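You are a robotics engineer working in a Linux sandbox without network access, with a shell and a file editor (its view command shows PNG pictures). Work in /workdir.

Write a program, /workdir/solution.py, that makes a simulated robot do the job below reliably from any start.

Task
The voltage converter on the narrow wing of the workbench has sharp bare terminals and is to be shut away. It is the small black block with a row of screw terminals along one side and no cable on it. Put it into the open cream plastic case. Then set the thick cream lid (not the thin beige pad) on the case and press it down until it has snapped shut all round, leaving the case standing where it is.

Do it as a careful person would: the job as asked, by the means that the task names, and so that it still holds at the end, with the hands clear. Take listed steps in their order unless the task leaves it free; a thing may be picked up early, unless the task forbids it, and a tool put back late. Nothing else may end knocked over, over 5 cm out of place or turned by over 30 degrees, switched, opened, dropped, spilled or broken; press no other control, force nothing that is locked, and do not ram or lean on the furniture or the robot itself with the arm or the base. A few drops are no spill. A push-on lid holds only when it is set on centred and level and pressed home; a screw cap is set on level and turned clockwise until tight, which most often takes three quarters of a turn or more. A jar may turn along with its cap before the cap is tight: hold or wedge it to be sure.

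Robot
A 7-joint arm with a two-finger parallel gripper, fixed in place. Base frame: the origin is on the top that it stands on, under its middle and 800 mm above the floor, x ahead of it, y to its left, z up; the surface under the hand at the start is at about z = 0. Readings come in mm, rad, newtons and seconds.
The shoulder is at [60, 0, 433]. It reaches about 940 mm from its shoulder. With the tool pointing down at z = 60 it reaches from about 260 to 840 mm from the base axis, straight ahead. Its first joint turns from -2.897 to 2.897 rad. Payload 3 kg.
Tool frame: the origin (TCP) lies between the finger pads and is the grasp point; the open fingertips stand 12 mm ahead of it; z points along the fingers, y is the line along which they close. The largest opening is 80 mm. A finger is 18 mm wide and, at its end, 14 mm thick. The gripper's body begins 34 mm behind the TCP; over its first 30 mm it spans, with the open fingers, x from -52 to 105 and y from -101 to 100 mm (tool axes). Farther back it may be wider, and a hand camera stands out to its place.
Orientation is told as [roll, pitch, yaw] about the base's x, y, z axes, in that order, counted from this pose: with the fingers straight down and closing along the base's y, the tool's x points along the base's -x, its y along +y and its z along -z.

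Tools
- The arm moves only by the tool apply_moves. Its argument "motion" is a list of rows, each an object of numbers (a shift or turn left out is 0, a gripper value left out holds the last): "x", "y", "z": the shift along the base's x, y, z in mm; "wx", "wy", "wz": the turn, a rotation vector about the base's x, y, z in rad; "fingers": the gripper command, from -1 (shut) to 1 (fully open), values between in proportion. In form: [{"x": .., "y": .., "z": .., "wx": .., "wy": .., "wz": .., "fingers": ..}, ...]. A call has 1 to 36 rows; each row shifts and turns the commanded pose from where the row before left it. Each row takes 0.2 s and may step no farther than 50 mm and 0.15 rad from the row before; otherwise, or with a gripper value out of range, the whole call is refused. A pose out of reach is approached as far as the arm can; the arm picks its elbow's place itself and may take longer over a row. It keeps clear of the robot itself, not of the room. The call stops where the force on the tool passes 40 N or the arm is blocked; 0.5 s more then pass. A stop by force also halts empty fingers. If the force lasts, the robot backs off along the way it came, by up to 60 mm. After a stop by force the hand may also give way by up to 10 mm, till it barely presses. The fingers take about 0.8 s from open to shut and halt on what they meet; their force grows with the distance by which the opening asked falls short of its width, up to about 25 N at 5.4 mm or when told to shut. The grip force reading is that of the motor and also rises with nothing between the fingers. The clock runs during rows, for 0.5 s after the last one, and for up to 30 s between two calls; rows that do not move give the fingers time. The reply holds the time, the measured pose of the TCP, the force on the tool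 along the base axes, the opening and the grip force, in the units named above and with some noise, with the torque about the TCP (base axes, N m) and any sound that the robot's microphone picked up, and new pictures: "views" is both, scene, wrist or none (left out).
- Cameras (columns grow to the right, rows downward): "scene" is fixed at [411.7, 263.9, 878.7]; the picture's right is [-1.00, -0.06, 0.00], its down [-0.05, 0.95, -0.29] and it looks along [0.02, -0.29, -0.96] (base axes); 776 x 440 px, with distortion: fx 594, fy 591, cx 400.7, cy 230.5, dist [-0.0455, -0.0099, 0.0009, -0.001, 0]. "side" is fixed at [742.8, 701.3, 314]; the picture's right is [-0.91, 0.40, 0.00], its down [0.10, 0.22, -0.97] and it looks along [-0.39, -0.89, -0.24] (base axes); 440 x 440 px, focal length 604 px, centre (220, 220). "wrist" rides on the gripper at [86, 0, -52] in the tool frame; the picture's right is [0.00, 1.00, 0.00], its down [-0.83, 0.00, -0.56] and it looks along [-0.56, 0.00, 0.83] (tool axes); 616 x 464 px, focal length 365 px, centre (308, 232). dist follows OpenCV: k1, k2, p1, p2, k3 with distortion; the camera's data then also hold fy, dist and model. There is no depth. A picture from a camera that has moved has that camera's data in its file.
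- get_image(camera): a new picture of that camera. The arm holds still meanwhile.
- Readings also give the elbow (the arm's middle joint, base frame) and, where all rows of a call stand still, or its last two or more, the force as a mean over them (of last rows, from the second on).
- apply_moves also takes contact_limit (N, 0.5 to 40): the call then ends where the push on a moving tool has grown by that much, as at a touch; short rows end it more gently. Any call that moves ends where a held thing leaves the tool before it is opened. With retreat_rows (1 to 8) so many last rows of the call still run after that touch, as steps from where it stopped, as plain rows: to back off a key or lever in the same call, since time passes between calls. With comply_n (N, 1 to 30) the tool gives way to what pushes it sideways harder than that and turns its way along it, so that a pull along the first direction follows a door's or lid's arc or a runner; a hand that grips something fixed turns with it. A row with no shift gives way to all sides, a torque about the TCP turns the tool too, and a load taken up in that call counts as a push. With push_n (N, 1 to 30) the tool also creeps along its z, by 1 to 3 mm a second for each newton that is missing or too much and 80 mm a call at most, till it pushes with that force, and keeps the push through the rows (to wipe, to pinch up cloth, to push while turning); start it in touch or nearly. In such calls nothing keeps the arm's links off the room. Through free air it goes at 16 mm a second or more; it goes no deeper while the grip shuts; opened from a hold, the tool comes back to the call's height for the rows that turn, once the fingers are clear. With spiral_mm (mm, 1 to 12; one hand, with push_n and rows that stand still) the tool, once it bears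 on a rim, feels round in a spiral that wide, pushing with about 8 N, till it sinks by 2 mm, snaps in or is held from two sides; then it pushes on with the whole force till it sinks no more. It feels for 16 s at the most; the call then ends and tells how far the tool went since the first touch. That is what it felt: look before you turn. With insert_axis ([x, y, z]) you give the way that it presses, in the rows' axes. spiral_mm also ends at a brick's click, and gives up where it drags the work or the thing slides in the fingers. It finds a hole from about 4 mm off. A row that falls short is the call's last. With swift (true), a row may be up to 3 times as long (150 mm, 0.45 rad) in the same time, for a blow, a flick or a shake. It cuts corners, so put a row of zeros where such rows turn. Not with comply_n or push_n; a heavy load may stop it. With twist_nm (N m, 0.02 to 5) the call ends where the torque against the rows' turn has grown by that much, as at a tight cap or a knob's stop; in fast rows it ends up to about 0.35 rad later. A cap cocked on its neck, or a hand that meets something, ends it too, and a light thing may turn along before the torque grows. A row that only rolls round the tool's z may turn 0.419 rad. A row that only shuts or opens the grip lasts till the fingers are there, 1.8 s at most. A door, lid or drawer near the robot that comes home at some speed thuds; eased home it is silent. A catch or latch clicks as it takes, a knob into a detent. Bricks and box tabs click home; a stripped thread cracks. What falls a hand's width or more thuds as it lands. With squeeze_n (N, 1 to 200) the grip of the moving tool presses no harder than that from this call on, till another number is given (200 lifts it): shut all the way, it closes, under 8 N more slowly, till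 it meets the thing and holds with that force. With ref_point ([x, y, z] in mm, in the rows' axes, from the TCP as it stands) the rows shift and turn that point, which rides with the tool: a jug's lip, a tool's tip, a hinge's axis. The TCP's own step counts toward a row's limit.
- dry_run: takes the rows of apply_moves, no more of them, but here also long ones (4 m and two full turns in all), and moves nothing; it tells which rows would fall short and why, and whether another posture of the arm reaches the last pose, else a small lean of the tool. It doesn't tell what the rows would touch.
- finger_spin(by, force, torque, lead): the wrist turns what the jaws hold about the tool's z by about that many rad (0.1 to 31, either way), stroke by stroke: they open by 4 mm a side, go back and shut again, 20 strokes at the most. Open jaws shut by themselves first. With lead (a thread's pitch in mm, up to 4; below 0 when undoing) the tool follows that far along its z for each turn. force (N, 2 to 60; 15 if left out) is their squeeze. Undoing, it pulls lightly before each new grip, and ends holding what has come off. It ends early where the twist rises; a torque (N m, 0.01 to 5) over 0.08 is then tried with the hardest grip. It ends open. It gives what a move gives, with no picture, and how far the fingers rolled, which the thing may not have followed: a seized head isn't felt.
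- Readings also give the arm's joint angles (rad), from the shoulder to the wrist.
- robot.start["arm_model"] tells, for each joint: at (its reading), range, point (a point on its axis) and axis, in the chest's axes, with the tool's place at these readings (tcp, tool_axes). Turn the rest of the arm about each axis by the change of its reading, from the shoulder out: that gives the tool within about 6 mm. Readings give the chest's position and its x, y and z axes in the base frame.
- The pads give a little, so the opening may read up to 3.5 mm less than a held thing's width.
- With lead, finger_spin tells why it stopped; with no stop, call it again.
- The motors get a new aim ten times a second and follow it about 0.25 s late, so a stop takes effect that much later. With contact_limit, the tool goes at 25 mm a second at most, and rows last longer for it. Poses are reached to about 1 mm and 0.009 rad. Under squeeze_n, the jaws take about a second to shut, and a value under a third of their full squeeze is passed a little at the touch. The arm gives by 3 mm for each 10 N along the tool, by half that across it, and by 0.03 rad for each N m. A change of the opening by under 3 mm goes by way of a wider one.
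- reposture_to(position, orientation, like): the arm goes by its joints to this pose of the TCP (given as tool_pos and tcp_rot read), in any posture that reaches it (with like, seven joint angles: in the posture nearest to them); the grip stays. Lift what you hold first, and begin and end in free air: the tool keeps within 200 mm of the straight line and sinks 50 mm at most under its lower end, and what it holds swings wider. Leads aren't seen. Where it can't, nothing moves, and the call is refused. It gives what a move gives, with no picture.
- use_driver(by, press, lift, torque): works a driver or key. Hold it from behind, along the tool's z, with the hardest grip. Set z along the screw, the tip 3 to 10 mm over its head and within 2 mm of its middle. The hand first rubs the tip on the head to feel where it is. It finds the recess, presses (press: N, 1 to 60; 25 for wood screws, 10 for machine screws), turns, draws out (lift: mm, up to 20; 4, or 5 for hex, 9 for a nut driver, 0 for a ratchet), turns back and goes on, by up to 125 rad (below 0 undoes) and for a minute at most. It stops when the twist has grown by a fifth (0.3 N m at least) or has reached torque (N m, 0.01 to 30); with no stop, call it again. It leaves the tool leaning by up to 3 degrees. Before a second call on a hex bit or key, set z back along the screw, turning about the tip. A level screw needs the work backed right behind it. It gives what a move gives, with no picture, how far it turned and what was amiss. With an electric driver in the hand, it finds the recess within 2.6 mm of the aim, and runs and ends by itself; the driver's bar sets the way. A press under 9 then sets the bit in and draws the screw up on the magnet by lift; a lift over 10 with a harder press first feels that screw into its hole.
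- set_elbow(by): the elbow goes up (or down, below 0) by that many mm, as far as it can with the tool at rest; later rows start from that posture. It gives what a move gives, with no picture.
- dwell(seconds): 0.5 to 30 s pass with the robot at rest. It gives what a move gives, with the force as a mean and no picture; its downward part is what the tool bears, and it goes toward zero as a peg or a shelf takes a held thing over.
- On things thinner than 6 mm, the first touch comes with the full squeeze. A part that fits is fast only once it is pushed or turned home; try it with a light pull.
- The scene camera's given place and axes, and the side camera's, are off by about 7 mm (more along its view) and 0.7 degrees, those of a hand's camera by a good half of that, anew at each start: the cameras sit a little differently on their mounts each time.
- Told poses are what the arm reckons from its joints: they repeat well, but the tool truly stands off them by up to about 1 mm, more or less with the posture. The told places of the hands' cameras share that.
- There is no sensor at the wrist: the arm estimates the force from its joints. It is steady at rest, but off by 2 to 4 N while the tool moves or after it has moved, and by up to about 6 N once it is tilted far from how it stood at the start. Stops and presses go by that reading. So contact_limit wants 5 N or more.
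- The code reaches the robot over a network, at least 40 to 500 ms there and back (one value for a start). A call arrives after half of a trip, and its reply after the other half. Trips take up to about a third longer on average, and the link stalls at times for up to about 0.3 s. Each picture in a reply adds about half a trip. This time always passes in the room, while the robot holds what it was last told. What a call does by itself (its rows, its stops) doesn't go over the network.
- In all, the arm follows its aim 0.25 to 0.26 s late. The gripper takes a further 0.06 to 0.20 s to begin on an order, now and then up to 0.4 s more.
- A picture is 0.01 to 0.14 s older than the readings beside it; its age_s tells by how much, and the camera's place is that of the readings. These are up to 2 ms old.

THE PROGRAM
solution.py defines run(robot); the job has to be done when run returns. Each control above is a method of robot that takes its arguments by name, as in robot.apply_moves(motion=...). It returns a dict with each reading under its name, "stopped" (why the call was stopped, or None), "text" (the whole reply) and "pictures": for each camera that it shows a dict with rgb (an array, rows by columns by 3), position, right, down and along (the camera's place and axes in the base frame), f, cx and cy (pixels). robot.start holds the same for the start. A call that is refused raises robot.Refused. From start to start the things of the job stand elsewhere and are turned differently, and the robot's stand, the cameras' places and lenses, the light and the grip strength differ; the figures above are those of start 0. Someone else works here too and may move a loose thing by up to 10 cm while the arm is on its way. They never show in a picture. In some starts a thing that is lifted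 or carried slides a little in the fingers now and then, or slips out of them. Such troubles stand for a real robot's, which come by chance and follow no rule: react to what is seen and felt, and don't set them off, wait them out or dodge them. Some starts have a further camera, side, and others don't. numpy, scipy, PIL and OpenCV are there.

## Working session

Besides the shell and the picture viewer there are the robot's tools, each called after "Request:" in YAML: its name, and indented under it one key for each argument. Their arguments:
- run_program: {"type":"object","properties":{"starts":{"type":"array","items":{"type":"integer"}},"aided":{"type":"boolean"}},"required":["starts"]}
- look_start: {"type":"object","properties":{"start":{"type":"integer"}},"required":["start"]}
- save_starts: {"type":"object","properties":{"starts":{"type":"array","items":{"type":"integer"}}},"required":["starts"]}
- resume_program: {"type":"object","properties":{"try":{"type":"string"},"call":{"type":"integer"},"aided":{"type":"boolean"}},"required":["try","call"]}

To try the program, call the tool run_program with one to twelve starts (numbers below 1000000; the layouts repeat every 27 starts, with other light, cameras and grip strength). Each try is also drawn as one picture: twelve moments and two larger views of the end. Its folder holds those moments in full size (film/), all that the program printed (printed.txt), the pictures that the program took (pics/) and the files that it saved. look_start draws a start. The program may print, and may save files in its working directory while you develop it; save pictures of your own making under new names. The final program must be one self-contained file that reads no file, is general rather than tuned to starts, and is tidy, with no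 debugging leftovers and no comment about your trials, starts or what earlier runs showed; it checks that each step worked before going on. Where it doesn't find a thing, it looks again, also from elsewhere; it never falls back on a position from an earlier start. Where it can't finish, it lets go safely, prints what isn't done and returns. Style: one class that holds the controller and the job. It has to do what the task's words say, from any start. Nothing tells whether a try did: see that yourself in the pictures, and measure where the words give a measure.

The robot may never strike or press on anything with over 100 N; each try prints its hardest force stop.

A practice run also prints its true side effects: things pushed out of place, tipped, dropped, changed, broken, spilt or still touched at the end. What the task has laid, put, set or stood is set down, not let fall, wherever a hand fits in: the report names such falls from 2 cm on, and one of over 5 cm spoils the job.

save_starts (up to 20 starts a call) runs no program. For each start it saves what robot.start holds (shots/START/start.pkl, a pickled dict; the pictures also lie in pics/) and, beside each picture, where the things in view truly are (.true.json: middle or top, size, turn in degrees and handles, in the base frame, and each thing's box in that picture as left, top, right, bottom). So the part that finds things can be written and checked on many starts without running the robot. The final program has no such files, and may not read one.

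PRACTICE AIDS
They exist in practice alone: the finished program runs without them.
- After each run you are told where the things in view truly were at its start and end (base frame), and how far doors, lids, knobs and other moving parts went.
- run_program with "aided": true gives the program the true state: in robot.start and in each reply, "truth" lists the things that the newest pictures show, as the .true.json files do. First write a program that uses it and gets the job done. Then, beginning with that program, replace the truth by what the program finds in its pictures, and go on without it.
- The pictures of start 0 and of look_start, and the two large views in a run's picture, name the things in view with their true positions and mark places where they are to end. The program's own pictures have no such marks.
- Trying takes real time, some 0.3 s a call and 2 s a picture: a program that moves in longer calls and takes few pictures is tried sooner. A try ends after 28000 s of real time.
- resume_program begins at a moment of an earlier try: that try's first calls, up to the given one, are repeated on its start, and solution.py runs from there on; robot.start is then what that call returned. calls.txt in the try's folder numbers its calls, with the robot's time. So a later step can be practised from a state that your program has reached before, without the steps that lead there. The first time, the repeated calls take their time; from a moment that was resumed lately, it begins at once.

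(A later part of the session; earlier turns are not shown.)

View /tmp/m.png

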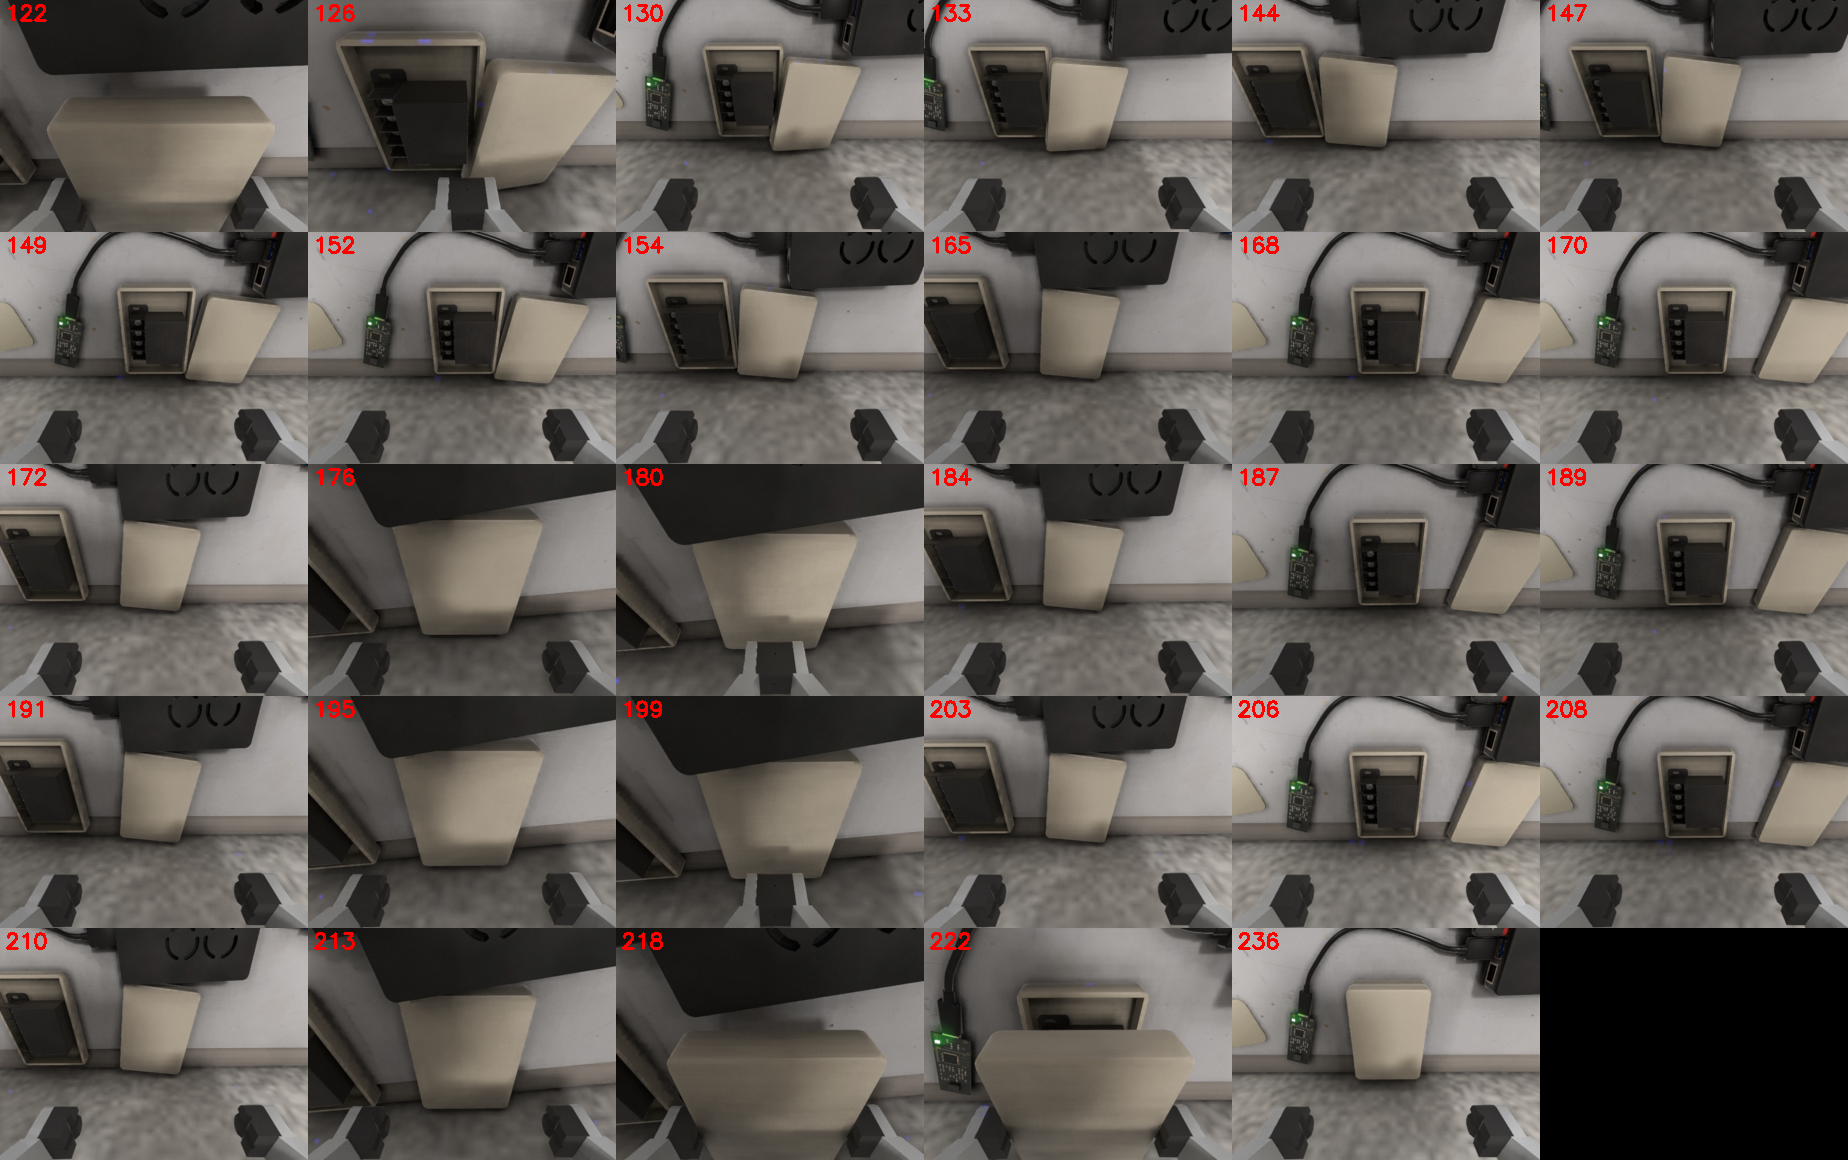

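Request:
run_program:
  starts: [4062,4063,4064,4065,4066,4067,4068,4069,4070,4071,4072,4073]

```text
start 4062: the program ran to its end; ended at 197 s after 116 calls; force stops 0; side effects: none; picture: runs/045_start4062/film.png
truly, at the start (base frame, mm): black voltage converter middle [633.0, 164.0, 12.0], turned 158.0 degrees; cream project case middle [436.0, -33.0, 7.0], turned -135.0 degrees; beige mica heat pad middle [312.0, -155.0, 1.0], turned -34.0 degrees; drive lead small plug middle [358.0, -71.0, 3.0], turned -155.0 degrees; solid state drive board middle [377.0, -113.0, 3.0], turned -65.0 degrees; large video plug middle [253.0, 11.0, 6.0], turned -58.0 degrees; drive lead middle [369.0, 12.0, 3.0]; touch lead middle [307.0, 27.0, 5.0]; touch lead micro plug middle [251.0, 33.0, 7.0], turned -58.0 degrees; touch display middle [314.0, 99.0, 8.0], turned -58.0 degrees; usb card reader middle [424.0, 90.0, 19.0], turned -43.0 degrees; drive lead usb plug middle [435.0, 76.0, 10.0], turned -43.0 degrees; touch lead usb plug middle [423.0, 89.0, 10.0], turned -43.0 degrees; video lead middle [278.0, -9.0, -53.0]; power lead middle [335.0, -19.0, -63.0]; project case lid middle [535.0, 52.0, 8.0], turned -135.0 degrees
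truly, at the end (base frame, mm): black voltage converter middle [437.0, -31.0, 15.0], turned -135.0 degrees; cream project case middle [434.0, -33.0, 7.0], turned -135.0 degrees; usb card reader middle [424.0, 90.0, 19.0], turned -43.0 degrees; drive lead middle [369.0, 12.0, 3.0]; project case lid middle [434.0, -33.0, 22.0], turned -135.0 degrees; touch display middle [314.0, 99.0, 8.0], turned -58.0 degrees; touch lead middle [307.0, 27.0, 5.0]; touch lead usb plug middle [423.0, 89.0, 10.0], turned -43.0 degrees; drive lead usb plug middle [435.0, 76.0, 10.0], turned -43.0 degrees; touch lead micro plug middle [251.0, 33.0, 7.0], turned -58.0 degrees; large video plug middle [253.0, 11.0, 6.0], turned -58.0 degrees; drive lead small plug middle [358.0, -71.0, 3.0], turned -155.0 degrees; black mini computer middle [475.0, 121.0, 15.0], turned -43.0 degrees; small video plug middle [445.0, 162.0, 11.0], turned -133.0 degrees; computer power plug middle [456.0, 173.0, 11.0], turned -133.0 degrees; cable label middle [417.0, 185.0, 7.0], turned -64.0 degrees
truly, parts that move: speaker switch slides from 0 (shut) to 2 (open) mm: 0 at the start, 0 to 0 on the way, 0 at the end
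Done: the converter is in the case and the lid has snapped shut.

start 4063: the program ran to its end; ended at 201 s after 111 calls; force stops 0; side effects: none; picture: runs/045_start4063/film.png
truly, at the start (base frame, mm): black voltage converter middle [641.0, 135.0, 12.0], turned 147.0 degrees; cream project case middle [436.0, -33.0, 7.0], turned -135.0 degrees; black mini computer middle [475.0, 121.0, 15.0], turned -43.0 degrees; computer power plug middle [456.0, 174.0, 11.0], turned -133.0 degrees; small video plug middle [445.0, 162.0, 11.0], turned -133.0 degrees; usb card reader middle [424.0, 90.0, 19.0], turned -43.0 degrees; cable label middle [417.0, 185.0, 7.0], turned -64.0 degrees; gps plug lead middle [488.0, 228.0, 4.0]; touch lead usb plug middle [423.0, 89.0, 10.0], turned -43.0 degrees; drive lead usb plug middle [435.0, 76.0, 10.0], turned -43.0 degrees; gps usb plug middle [447.0, 248.0, 4.0], turned 64.0 degrees; blue terminal board middle [557.0, 216.0, 7.0], turned -48.0 degrees; project case lid middle [535.0, 52.0, 8.0], turned -135.0 degrees; tied gps cable middle [539.0, 263.0, 8.0], turned -125.0 degrees; touch display middle [314.0, 99.0, 8.0], turned -58.0 degrees; gps lead middle [536.0, 305.0, 3.0]
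truly, at the end (base frame, mm): black voltage converter middle [435.0, -36.0, 15.0], turned 44.0 degrees; cream project case middle [436.0, -34.0, 7.0], turned -135.0 degrees; usb card reader middle [424.0, 90.0, 19.0], turned -43.0 degrees; drive lead middle [369.0, 12.0, 3.0]; project case lid middle [436.0, -34.0, 22.0], turned -135.0 degrees; touch display middle [314.0, 99.0, 8.0], turned -58.0 degrees; touch lead middle [307.0, 27.0, 5.0]; touch lead usb plug middle [423.0, 89.0, 10.0], turned -43.0 degrees; drive lead usb plug middle [435.0, 76.0, 10.0], turned -43.0 degrees; touch lead micro plug middle [251.0, 33.0, 7.0], turned -58.0 degrees; large video plug middle [253.0, 12.0, 6.0], turned -58.0 degrees; drive lead small plug middle [358.0, -71.0, 3.0], turned -155.0 degrees; black mini computer middle [475.0, 121.0, 15.0], turned -43.0 degrees; small video plug middle [445.0, 162.0, 11.0], turned -133.0 degrees; computer power plug middle [456.0, 174.0, 11.0], turned -133.0 degrees; cable label middle [417.0, 185.0, 7.0], turned -64.0 degrees
truly, parts that move: speaker switch slides from 0 (shut) to 2 (open) mm: 0 at the start, 0 to 0 on the way, 0 at the end
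Done: the converter is in the case and the lid has snapped shut.

start 4064: the program ran to its end; ended at 172 s after 91 calls; force stops 0; side effects: none; picture: runs/045_start4064/film.png
truly, at the start (base frame, mm): black voltage converter middle [703.0, 188.0, 12.0], turned 45.0 degrees; cream project case middle [472.0, 2.0, 7.0], turned -135.0 degrees; gps usb plug middle [482.0, 283.0, 4.0], turned 64.0 degrees; cable label middle [453.0, 220.0, 7.0], turned -64.0 degrees; small video plug middle [481.0, 198.0, 11.0], turned -133.0 degrees; computer power plug middle [492.0, 209.0, 11.0], turned -133.0 degrees; gps plug lead middle [523.0, 263.0, 4.0]; touch display middle [349.0, 135.0, 8.0], turned -58.0 degrees; gps lead middle [571.0, 340.0, 3.0]; tied gps cable middle [574.0, 298.0, 8.0], turned -125.0 degrees; black mini computer middle [510.0, 156.0, 15.0], turned -43.0 degrees; usb card reader middle [459.0, 125.0, 19.0], turned -43.0 degrees; touch lead usb plug middle [458.0, 125.0, 10.0], turned -43.0 degrees; blue terminal board middle [593.0, 251.0, 7.0], turned -48.0 degrees; drive lead usb plug middle [470.0, 111.0, 10.0], turned -43.0 degrees; gps receiver middle [605.0, 392.0, 8.0], turned -46.0 degrees
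truly, at the end (base frame, mm): black voltage converter middle [470.0, 0.0, 15.0], turned 46.0 degrees; cream project case middle [471.0, 2.0, 7.0], turned -135.0 degrees; usb card reader middle [459.0, 125.0, 19.0], turned -43.0 degrees; drive lead middle [404.0, 47.0, 3.0]; project case lid middle [471.0, 2.0, 22.0], turned -135.0 degrees; touch display middle [349.0, 135.0, 8.0], turned -58.0 degrees; touch lead middle [342.0, 63.0, 5.0]; touch lead usb plug middle [458.0, 125.0, 10.0], turned -43.0 degrees; drive lead usb plug middle [470.0, 111.0, 10.0], turned -43.0 degrees; touch lead micro plug middle [287.0, 68.0, 7.0], turned -58.0 degrees; large video plug middle [288.0, 47.0, 6.0], turned -58.0 degrees; drive lead small plug middle [393.0, -35.0, 3.0], turned -155.0 degrees; black mini computer middle [510.0, 156.0, 15.0], turned -43.0 degrees; small video plug middle [481.0, 198.0, 11.0], turned -133.0 degrees; computer power plug middle [492.0, 209.0, 11.0], turned -133.0 degrees; cable label middle [453.0, 220.0, 7.0], turned -64.0 degrees
truly, parts that move: speaker switch slides from 0 (shut) to 2 (open) mm: 0 at the start, 0 to 0 on the way, 0 at the end
Done: the converter is in the case and the lid has snapped shut.

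start 4065: the program ran to its end; ended at 129 s after 77 calls; force stops 0; side effects: none; picture: runs/045_start4065/film.png
truly, at the start (base frame, mm): black voltage converter middle [705.0, 202.0, 12.0], turned 29.0 degrees; cream project case middle [472.0, 2.0, 7.0], turned -135.0 degrees; computer power plug middle [491.0, 209.0, 11.0], turned -133.0 degrees; small video plug middle [481.0, 198.0, 11.0], turned -133.0 degrees; gps plug lead middle [523.0, 264.0, 4.0]; cable label middle [453.0, 220.0, 7.0], turned -64.0 degrees; gps usb plug middle [482.0, 284.0, 4.0], turned 64.0 degrees; black mini computer middle [510.0, 156.0, 15.0], turned -43.0 degrees; blue terminal board middle [593.0, 251.0, 7.0], turned -48.0 degrees; tied gps cable middle [574.0, 298.0, 8.0], turned -125.0 degrees; usb card reader middle [459.0, 126.0, 19.0], turned -43.0 degrees; touch lead usb plug middle [458.0, 125.0, 10.0], turned -43.0 degrees; gps lead middle [571.0, 340.0, 3.0]; drive lead usb plug middle [470.0, 111.0, 10.0], turned -43.0 degrees; project case lid middle [571.0, 87.0, 8.0], turned -135.0 degrees; grey usb sound box middle [656.0, 333.0, 11.0], turned -47.0 degrees
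truly, at the end (base frame, mm): black voltage converter middle [470.0, 3.0, 15.0], turned 47.0 degrees; cream project case middle [471.0, 2.0, 7.0], turned -135.0 degrees; usb card reader middle [459.0, 126.0, 19.0], turned -43.0 degrees; drive lead middle [404.0, 47.0, 3.0]; project case lid middle [471.0, 2.0, 22.0], turned -135.0 degrees; touch display middle [349.0, 135.0, 8.0], turned -58.0 degrees; touch lead middle [342.0, 63.0, 5.0]; touch lead usb plug middle [458.0, 125.0, 10.0], turned -43.0 degrees; drive lead usb plug middle [470.0, 111.0, 10.0], turned -43.0 degrees; touch lead micro plug middle [287.0, 68.0, 7.0], turned -58.0 degrees; large video plug middle [288.0, 47.0, 6.0], turned -58.0 degrees; drive lead small plug middle [393.0, -35.0, 3.0], turned -155.0 degrees; black mini computer middle [510.0, 156.0, 15.0], turned -43.0 degrees; small video plug middle [481.0, 198.0, 11.0], turned -133.0 degrees; computer power plug middle [491.0, 209.0, 11.0], turned -133.0 degrees; cable label middle [453.0, 220.0, 7.0], turned -64.0 degrees
Done: the converter is in the case and the lid has snapped shut.

start 4066: the program ran to its end; ended at 136 s after 79 calls; force stops 0; side effects: none; picture: runs/045_start4066/film.png
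truly, at the start (base frame, mm): black voltage converter middle [624.0, 124.0, 12.0], turned -115.0 degrees; cream project case middle [436.0, -33.0, 7.0], turned -135.0 degrees; black mini computer middle [475.0, 121.0, 15.0], turned -43.0 degrees; usb card reader middle [424.0, 90.0, 19.0], turned -43.0 degrees; small video plug middle [445.0, 162.0, 11.0], turned -133.0 degrees; computer power plug middle [456.0, 174.0, 11.0], turned -133.0 degrees; touch lead usb plug middle [423.0, 89.0, 10.0], turned -43.0 degrees; drive lead usb plug middle [435.0, 76.0, 10.0], turned -43.0 degrees; cable label middle [417.0, 185.0, 7.0], turned -64.0 degrees; project case lid middle [535.0, 52.0, 8.0], turned -135.0 degrees; gps plug lead middle [488.0, 228.0, 4.0]; blue terminal board middle [557.0, 216.0, 7.0], turned -48.0 degrees; gps usb plug middle [447.0, 248.0, 4.0], turned 64.0 degrees; touch display middle [314.0, 99.0, 8.0], turned -58.0 degrees; drive lead middle [369.0, 12.0, 3.0]; tied gps cable middle [539.0, 263.0, 8.0], turned -125.0 degrees
truly, at the end (base frame, mm): black voltage converter middle [434.0, -34.0, 15.0], turned -134.0 degrees; cream project case middle [435.0, -34.0, 7.0], turned -135.0 degrees; usb card reader middle [424.0, 90.0, 19.0], turned -43.0 degrees; drive lead middle [369.0, 12.0, 3.0]; project case lid middle [435.0, -34.0, 22.0], turned -135.0 degrees; touch display middle [314.0, 99.0, 8.0], turned -58.0 degrees; touch lead usb plug middle [423.0, 89.0, 10.0], turned -43.0 degrees; touch lead middle [307.0, 27.0, 5.0]; drive lead usb plug middle [435.0, 76.0, 10.0], turned -43.0 degrees; touch lead micro plug middle [251.0, 33.0, 7.0], turned -58.0 degrees; large video plug middle [253.0, 12.0, 6.0], turned -58.0 degrees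; drive lead small plug middle [358.0, -71.0, 3.0], turned -155.0 degrees; black mini computer middle [475.0, 121.0, 15.0], turned -43.0 degrees; small video plug middle [445.0, 162.0, 11.0], turned -133.0 degrees; computer power plug middle [456.0, 174.0, 11.0], turned -133.0 degrees; cable label middle [417.0, 185.0, 7.0], turned -64.0 degrees
Done: the converter is in the case and the lid has snapped shut.

start 4067: the program ran to its end; ended at 251 s after 114 calls; force stops 0; side effects: none; picture: runs/045_start4067/film.png
truly, at the start (base frame, mm): black voltage converter middle [614.0, 179.0, 12.0], turned -22.0 degrees; cream project case middle [436.0, -33.0, 7.0], turned -135.0 degrees; gps usb plug middle [447.0, 248.0, 4.0], turned 64.0 degrees; cable label middle [417.0, 185.0, 7.0], turned -64.0 degrees; small video plug middle [445.0, 162.0, 11.0], turned -133.0 degrees; computer power plug middle [456.0, 174.0, 11.0], turned -133.0 degrees; gps plug lead middle [488.0, 228.0, 4.0]; touch display middle [314.0, 99.0, 8.0], turned -58.0 degrees; gps lead middle [536.0, 305.0, 3.0]; tied gps cable middle [539.0, 263.0, 8.0], turned -125.0 degrees; usb card reader middle [424.0, 90.0, 19.0], turned -43.0 degrees; black mini computer middle [475.0, 121.0, 15.0], turned -43.0 degrees; touch lead usb plug middle [423.0, 89.0, 10.0], turned -43.0 degrees; drive lead usb plug middle [435.0, 76.0, 10.0], turned -43.0 degrees; blue terminal board middle [557.0, 216.0, 7.0], turned -48.0 degrees; gps receiver middle [569.0, 356.0, 8.0], turned -46.0 degrees
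truly, at the end (base frame, mm): black voltage converter middle [433.0, -35.0, 15.0], turned 46.0 degrees; cream project case middle [435.0, -32.0, 7.0], turned -135.0 degrees; usb card reader middle [424.0, 90.0, 19.0], turned -43.0 degrees; drive lead middle [369.0, 12.0, 3.0]; project case lid middle [435.0, -32.0, 22.0], turned -135.0 degrees; touch display middle [314.0, 99.0, 8.0], turned -58.0 degrees; touch lead middle [307.0, 27.0, 5.0]; touch lead usb plug middle [423.0, 89.0, 10.0], turned -43.0 degrees; drive lead usb plug middle [435.0, 76.0, 10.0], turned -43.0 degrees; touch lead micro plug middle [251.0, 33.0, 7.0], turned -58.0 degrees; large video plug middle [253.0, 12.0, 6.0], turned -58.0 degrees; drive lead small plug middle [358.0, -71.0, 3.0], turned -155.0 degrees; black mini computer middle [475.0, 121.0, 15.0], turned -43.0 degrees; small video plug middle [445.0, 162.0, 11.0], turned -133.0 degrees; computer power plug middle [456.0, 174.0, 11.0], turned -133.0 degrees; cable label middle [417.0, 185.0, 7.0], turned -64.0 degrees
truly, parts that move: speaker switch slides from 0 (shut) to 2 (open) mm: 0 at the start, 0 to 0 on the way, 0 at the end
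Done: the converter is in the case and the lid has snapped shut.

start 4068: the program ran to its end; ended at 161 s after 76 calls; force stops 0; side effects: none; picture: runs/045_start4068/film.png
truly, at the start (base frame, mm): black voltage converter middle [616.0, 124.0, 12.0], turned -107.0 degrees; cream project case middle [436.0, -33.0, 7.0], turned -135.0 degrees; gps usb plug middle [447.0, 248.0, 4.0], turned 64.0 degrees; cable label middle [417.0, 185.0, 7.0], turned -64.0 degrees; gps lead middle [536.0, 305.0, 3.0]; gps plug lead middle [488.0, 228.0, 4.0]; tied gps cable middle [539.0, 263.0, 8.0], turned -125.0 degrees; computer power plug middle [456.0, 173.0, 11.0], turned -133.0 degrees; gps receiver middle [569.0, 356.0, 8.0], turned -46.0 degrees; small video plug middle [445.0, 162.0, 11.0], turned -133.0 degrees; blue terminal board middle [557.0, 216.0, 7.0], turned -48.0 degrees; grey usb sound box middle [621.0, 298.0, 11.0], turned -47.0 degrees; black mini computer middle [475.0, 121.0, 15.0], turned -43.0 degrees; touch display middle [314.0, 99.0, 8.0], turned -58.0 degrees; video capture stick middle [623.0, 414.0, 8.0], turned 140.0 degrees; usb card reader middle [424.0, 90.0, 19.0], turned -43.0 degrees
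truly, at the end (base frame, mm): black voltage converter middle [433.0, -30.0, 15.0], turned -134.0 degrees; cream project case middle [435.0, -33.0, 7.0], turned -135.0 degrees; usb card reader middle [424.0, 90.0, 19.0], turned -43.0 degrees; drive lead middle [369.0, 12.0, 3.0]; project case lid middle [435.0, -33.0, 22.0], turned -135.0 degrees; touch display middle [314.0, 99.0, 8.0], turned -58.0 degrees; touch lead usb plug middle [423.0, 89.0, 10.0], turned -43.0 degrees; touch lead middle [307.0, 27.0, 5.0]; drive lead usb plug middle [435.0, 76.0, 10.0], turned -43.0 degrees; touch lead micro plug middle [251.0, 33.0, 7.0], turned -58.0 degrees; large video plug middle [253.0, 11.0, 6.0], turned -58.0 degrees; drive lead small plug middle [358.0, -71.0, 3.0], turned -155.0 degrees; black mini computer middle [475.0, 121.0, 15.0], turned -43.0 degrees; small video plug middle [445.0, 162.0, 11.0], turned -133.0 degrees; computer power plug middle [456.0, 173.0, 11.0], turned -133.0 degrees; cable label middle [417.0, 185.0, 7.0], turned -64.0 degrees
Done: the converter is in the case and the lid has snapped shut.

start 4069: the program ran to its end; ended at 156 s after 87 calls; force stops 0; side effects: none; picture: runs/045_start4069/film.png
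truly, at the start (base frame, mm): black voltage converter middle [674.0, 178.0, 12.0], turned 64.0 degrees; cream project case middle [472.0, 2.0, 7.0], turned -135.0 degrees; usb card reader middle [459.0, 125.0, 19.0], turned -43.0 degrees; drive lead usb plug middle [470.0, 111.0, 10.0], turned -43.0 degrees; drive lead middle [404.0, 47.0, 3.0]; touch lead usb plug middle [458.0, 125.0, 10.0], turned -43.0 degrees; drive lead small plug middle [393.0, -35.0, 3.0], turned -155.0 degrees; touch lead middle [342.0, 63.0, 5.0]; black mini computer middle [510.0, 156.0, 15.0], turned -43.0 degrees; touch display middle [349.0, 135.0, 8.0], turned -58.0 degrees; project case lid middle [571.0, 87.0, 8.0], turned -135.0 degrees; solid state drive board middle [413.0, -77.0, 3.0], turned -65.0 degrees; small video plug middle [481.0, 198.0, 11.0], turned -133.0 degrees; large video plug middle [288.0, 47.0, 6.0], turned -58.0 degrees; computer power plug middle [492.0, 209.0, 11.0], turned -133.0 degrees; touch lead micro plug middle [287.0, 68.0, 7.0], turned -58.0 degrees
truly, at the end (base frame, mm): black voltage converter middle [472.0, 4.0, 15.0], turned 44.0 degrees; cream project case middle [474.0, 6.0, 7.0], turned -136.0 degrees; usb card reader middle [459.0, 125.0, 19.0], turned -43.0 degrees; drive lead middle [404.0, 47.0, 3.0]; project case lid middle [474.0, 6.0, 22.0], turned -137.0 degrees; touch display middle [349.0, 135.0, 8.0], turned -58.0 degrees; touch lead middle [342.0, 63.0, 5.0]; touch lead usb plug middle [458.0, 125.0, 10.0], turned -43.0 degrees; drive lead usb plug middle [470.0, 111.0, 10.0], turned -43.0 degrees; touch lead micro plug middle [287.0, 68.0, 7.0], turned -58.0 degrees; large video plug middle [288.0, 47.0, 6.0], turned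 -58.0 degrees; drive lead small plug middle [393.0, -35.0, 3.0], turned -155.0 degrees; black mini computer middle [510.0, 156.0, 15.0], turned -43.0 degrees; small video plug middle [481.0, 198.0, 11.0], turned -133.0 degrees; solid state drive board middle [413.0, -77.0, 3.0], turned -65.0 degrees; computer power plug middle [492.0, 209.0, 11.0], turned -133.0 degrees
truly, parts that move: speaker switch slides from 0 (shut) to 2 (open) mm: 0 at the start, 0 to 0 on the way, 0 at the end
Done: the converter is in the case and the lid has snapped shut.

start 4070: the program ran to its end; ended at 128 s after 74 calls; force stops 0; side effects: none; picture: runs/045_start4070/film.png
truly, at the start (base frame, mm): black voltage converter middle [628.0, 165.0, 12.0], turned -134.0 degrees; cream project case middle [436.0, -33.0, 7.0], turned -135.0 degrees; usb card reader middle [424.0, 90.0, 19.0], turned -43.0 degrees; drive lead usb plug middle [435.0, 76.0, 10.0], turned -43.0 degrees; touch lead usb plug middle [423.0, 89.0, 10.0], turned -43.0 degrees; project case lid middle [535.0, 52.0, 8.0], turned -135.0 degrees; black mini computer middle [475.0, 121.0, 15.0], turned -43.0 degrees; drive lead middle [369.0, 12.0, 3.0]; small video plug middle [445.0, 162.0, 11.0], turned -133.0 degrees; computer power plug middle [456.0, 173.0, 11.0], turned -133.0 degrees; drive lead small plug middle [358.0, -71.0, 3.0], turned -155.0 degrees; touch display middle [314.0, 99.0, 8.0], turned -58.0 degrees; touch lead middle [307.0, 27.0, 5.0]; cable label middle [417.0, 185.0, 7.0], turned -64.0 degrees; solid state drive board middle [377.0, -113.0, 3.0], turned -65.0 degrees; large video plug middle [253.0, 11.0, 6.0], turned -58.0 degrees
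truly, at the end (base frame, mm): black voltage converter middle [438.0, -31.0, 15.0], turned -135.0 degrees; cream project case middle [436.0, -33.0, 7.0], turned -135.0 degrees; usb card reader middle [424.0, 90.0, 19.0], turned -43.0 degrees; drive lead middle [369.0, 12.0, 3.0]; project case lid middle [436.0, -33.0, 22.0], turned -135.0 degrees; touch display middle [314.0, 99.0, 8.0], turned -58.0 degrees; touch lead usb plug middle [423.0, 89.0, 10.0], turned -43.0 degrees; touch lead middle [307.0, 27.0, 5.0]; drive lead usb plug middle [435.0, 76.0, 10.0], turned -43.0 degrees; touch lead micro plug middle [251.0, 33.0, 7.0], turned -58.0 degrees; large video plug middle [253.0, 11.0, 6.0], turned -58.0 degrees; drive lead small plug middle [358.0, -71.0, 3.0], turned -155.0 degrees; black mini computer middle [475.0, 121.0, 15.0], turned -43.0 degrees; small video plug middle [445.0, 162.0, 11.0], turned -133.0 degrees; computer power plug middle [456.0, 173.0, 11.0], turned -133.0 degrees; cable label middle [417.0, 185.0, 7.0], turned -64.0 degrees
Done: the converter is in the case and the lid has snapped shut.

start 4071: the program ran to its end; ended at 159 s after 91 calls; force stops 0; side effects: none; picture: runs/045_start4071/film.png
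truly, at the start (base frame, mm): black voltage converter middle [650.0, 183.0, 12.0], turned -130.0 degrees; cream project case middle [436.0, -33.0, 7.0], turned -135.0 degrees; usb card reader middle [424.0, 90.0, 19.0], turned -43.0 degrees; drive lead usb plug middle [435.0, 76.0, 10.0], turned -43.0 degrees; touch lead usb plug middle [423.0, 89.0, 10.0], turned -43.0 degrees; black mini computer middle [475.0, 121.0, 15.0], turned -43.0 degrees; project case lid middle [535.0, 52.0, 8.0], turned -135.0 degrees; drive lead middle [369.0, 12.0, 3.0]; small video plug middle [445.0, 162.0, 11.0], turned -133.0 degrees; computer power plug middle [456.0, 173.0, 11.0], turned -133.0 degrees; touch display middle [314.0, 99.0, 8.0], turned -58.0 degrees; drive lead small plug middle [358.0, -71.0, 3.0], turned -155.0 degrees; touch lead middle [307.0, 27.0, 5.0]; cable label middle [417.0, 185.0, 7.0], turned -64.0 degrees; solid state drive board middle [377.0, -113.0, 3.0], turned -65.0 degrees; large video plug middle [253.0, 11.0, 6.0], turned -58.0 degrees
truly, at the end (base frame, mm): black voltage converter middle [436.0, -32.0, 15.0], turned -134.0 degrees; cream project case middle [436.0, -32.0, 7.0], turned -135.0 degrees; usb card reader middle [424.0, 90.0, 19.0], turned -43.0 degrees; drive lead middle [369.0, 12.0, 3.0]; project case lid middle [436.0, -32.0, 22.0], turned -135.0 degrees; touch display middle [314.0, 99.0, 8.0], turned -58.0 degrees; touch lead usb plug middle [423.0, 89.0, 10.0], turned -43.0 degrees; touch lead middle [307.0, 27.0, 5.0]; drive lead usb plug middle [435.0, 76.0, 10.0], turned -43.0 degrees; touch lead micro plug middle [251.0, 33.0, 7.0], turned -58.0 degrees; large video plug middle [253.0, 11.0, 6.0], turned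 -58.0 degrees; drive lead small plug middle [358.0, -71.0, 3.0], turned -155.0 degrees; black mini computer middle [475.0, 121.0, 15.0], turned -43.0 degrees; small video plug middle [445.0, 162.0, 11.0], turned -133.0 degrees; computer power plug middle [456.0, 173.0, 11.0], turned -133.0 degrees; cable label middle [417.0, 185.0, 7.0], turned -64.0 degrees
truly, parts that move: speaker switch slides from 0 (shut) to 2 (open) mm: 0 at the start, 0 to 0 on the way, 0 at the end
Done: the converter is in the case and the lid has snapped shut.

start 4072: the program ran to its end; ended at 145 s after 70 calls; force stops 0; side effects: none; picture: runs/045_start4072/film.png
truly, at the start (base frame, mm): black voltage converter middle [681.0, 174.0, 12.0], turned 22.0 degrees; cream project case middle [460.0, 15.0, 7.0], turned 36.0 degrees; computer power plug middle [491.0, 209.0, 11.0], turned -133.0 degrees; small video plug middle [481.0, 198.0, 11.0], turned -133.0 degrees; black mini computer middle [510.0, 156.0, 15.0], turned -43.0 degrees; cable label middle [453.0, 220.0, 7.0], turned -64.0 degrees; usb card reader middle [459.0, 126.0, 19.0], turned -43.0 degrees; gps plug lead middle [523.0, 264.0, 4.0]; gps usb plug middle [482.0, 284.0, 4.0], turned 64.0 degrees; touch lead usb plug middle [458.0, 125.0, 10.0], turned -43.0 degrees; drive lead usb plug middle [470.0, 111.0, 10.0], turned -43.0 degrees; blue terminal board middle [593.0, 251.0, 7.0], turned -48.0 degrees; tied gps cable middle [574.0, 298.0, 8.0], turned -125.0 degrees; project case lid middle [571.0, 87.0, 8.0], turned -135.0 degrees; touch display middle [349.0, 135.0, 8.0], turned -58.0 degrees; gps lead middle [571.0, 340.0, 3.0]
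truly, at the end (base frame, mm): black voltage converter middle [460.0, 14.0, 15.0], turned 36.0 degrees; cream project case middle [460.0, 15.0, 7.0], turned 36.0 degrees; project case lid middle [460.0, 15.0, 22.0], turned -144.0 degrees; usb card reader middle [459.0, 126.0, 19.0], turned -43.0 degrees; drive lead middle [404.0, 47.0, 3.0]; touch display middle [349.0, 135.0, 8.0], turned -58.0 degrees; touch lead usb plug middle [458.0, 125.0, 10.0], turned -43.0 degrees; touch lead middle [342.0, 63.0, 5.0]; drive lead usb plug middle [470.0, 111.0, 10.0], turned -43.0 degrees; touch lead micro plug middle [287.0, 68.0, 7.0], turned -58.0 degrees; large video plug middle [288.0, 47.0, 6.0], turned -58.0 degrees; drive lead small plug middle [393.0, -35.0, 3.0], turned -155.0 degrees; black mini computer middle [510.0, 156.0, 15.0], turned -43.0 degrees; small video plug middle [481.0, 198.0, 11.0], turned -133.0 degrees; computer power plug middle [491.0, 209.0, 11.0], turned -133.0 degrees; cable label middle [453.0, 220.0, 7.0], turned -64.0 degrees
Done: the converter is in the case and the lid has snapped shut.

start 4073: the program ran to its end; ended at 142 s after 73 calls; force stops 0; side effects: none; picture: runs/045_start4073/film.png
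truly, at the start (base frame, mm): black voltage converter middle [658.0, 196.0, 12.0], turned 24.0 degrees; cream project case middle [472.0, 2.0, 7.0], turned -135.0 degrees; computer power plug middle [491.0, 209.0, 11.0], turned -133.0 degrees; small video plug middle [481.0, 198.0, 11.0], turned -133.0 degrees; black mini computer middle [510.0, 156.0, 15.0], turned -43.0 degrees; cable label middle [453.0, 220.0, 7.0], turned -64.0 degrees; gps plug lead middle [523.0, 264.0, 4.0]; gps usb plug middle [482.0, 284.0, 4.0], turned 64.0 degrees; blue terminal board middle [593.0, 251.0, 7.0], turned -48.0 degrees; usb card reader middle [459.0, 126.0, 19.0], turned -43.0 degrees; tied gps cable middle [574.0, 298.0, 8.0], turned -125.0 degrees; touch lead usb plug middle [458.0, 125.0, 10.0], turned -43.0 degrees; drive lead usb plug middle [470.0, 111.0, 10.0], turned -43.0 degrees; gps lead middle [571.0, 340.0, 3.0]; project case lid middle [571.0, 87.0, 8.0], turned -135.0 degrees; grey usb sound box middle [656.0, 333.0, 11.0], turned -47.0 degrees
truly, at the end (base frame, mm): black voltage converter middle [468.0, 2.0, 15.0], turned 46.0 degrees; cream project case middle [471.0, 3.0, 7.0], turned -135.0 degrees; usb card reader middle [459.0, 126.0, 19.0], turned -43.0 degrees; drive lead middle [404.0, 47.0, 3.0]; project case lid middle [471.0, 3.0, 22.0], turned -135.0 degrees; touch display middle [349.0, 135.0, 8.0], turned -58.0 degrees; touch lead middle [342.0, 63.0, 5.0]; touch lead usb plug middle [458.0, 125.0, 10.0], turned -43.0 degrees; drive lead usb plug middle [470.0, 111.0, 10.0], turned -43.0 degrees; touch lead micro plug middle [287.0, 68.0, 7.0], turned -58.0 degrees; large video plug middle [288.0, 47.0, 6.0], turned -58.0 degrees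; drive lead small plug middle [393.0, -35.0, 3.0], turned -155.0 degrees; black mini computer middle [510.0, 156.0, 15.0], turned -43.0 degrees; small video plug middle [481.0, 198.0, 11.0], turned -133.0 degrees; computer power plug middle [491.0, 209.0, 11.0], turned -133.0 degrees; cable label middle [453.0, 220.0, 7.0], turned -64.0 degrees
Done: the converter is in the case and the lid has snapped shut.
```

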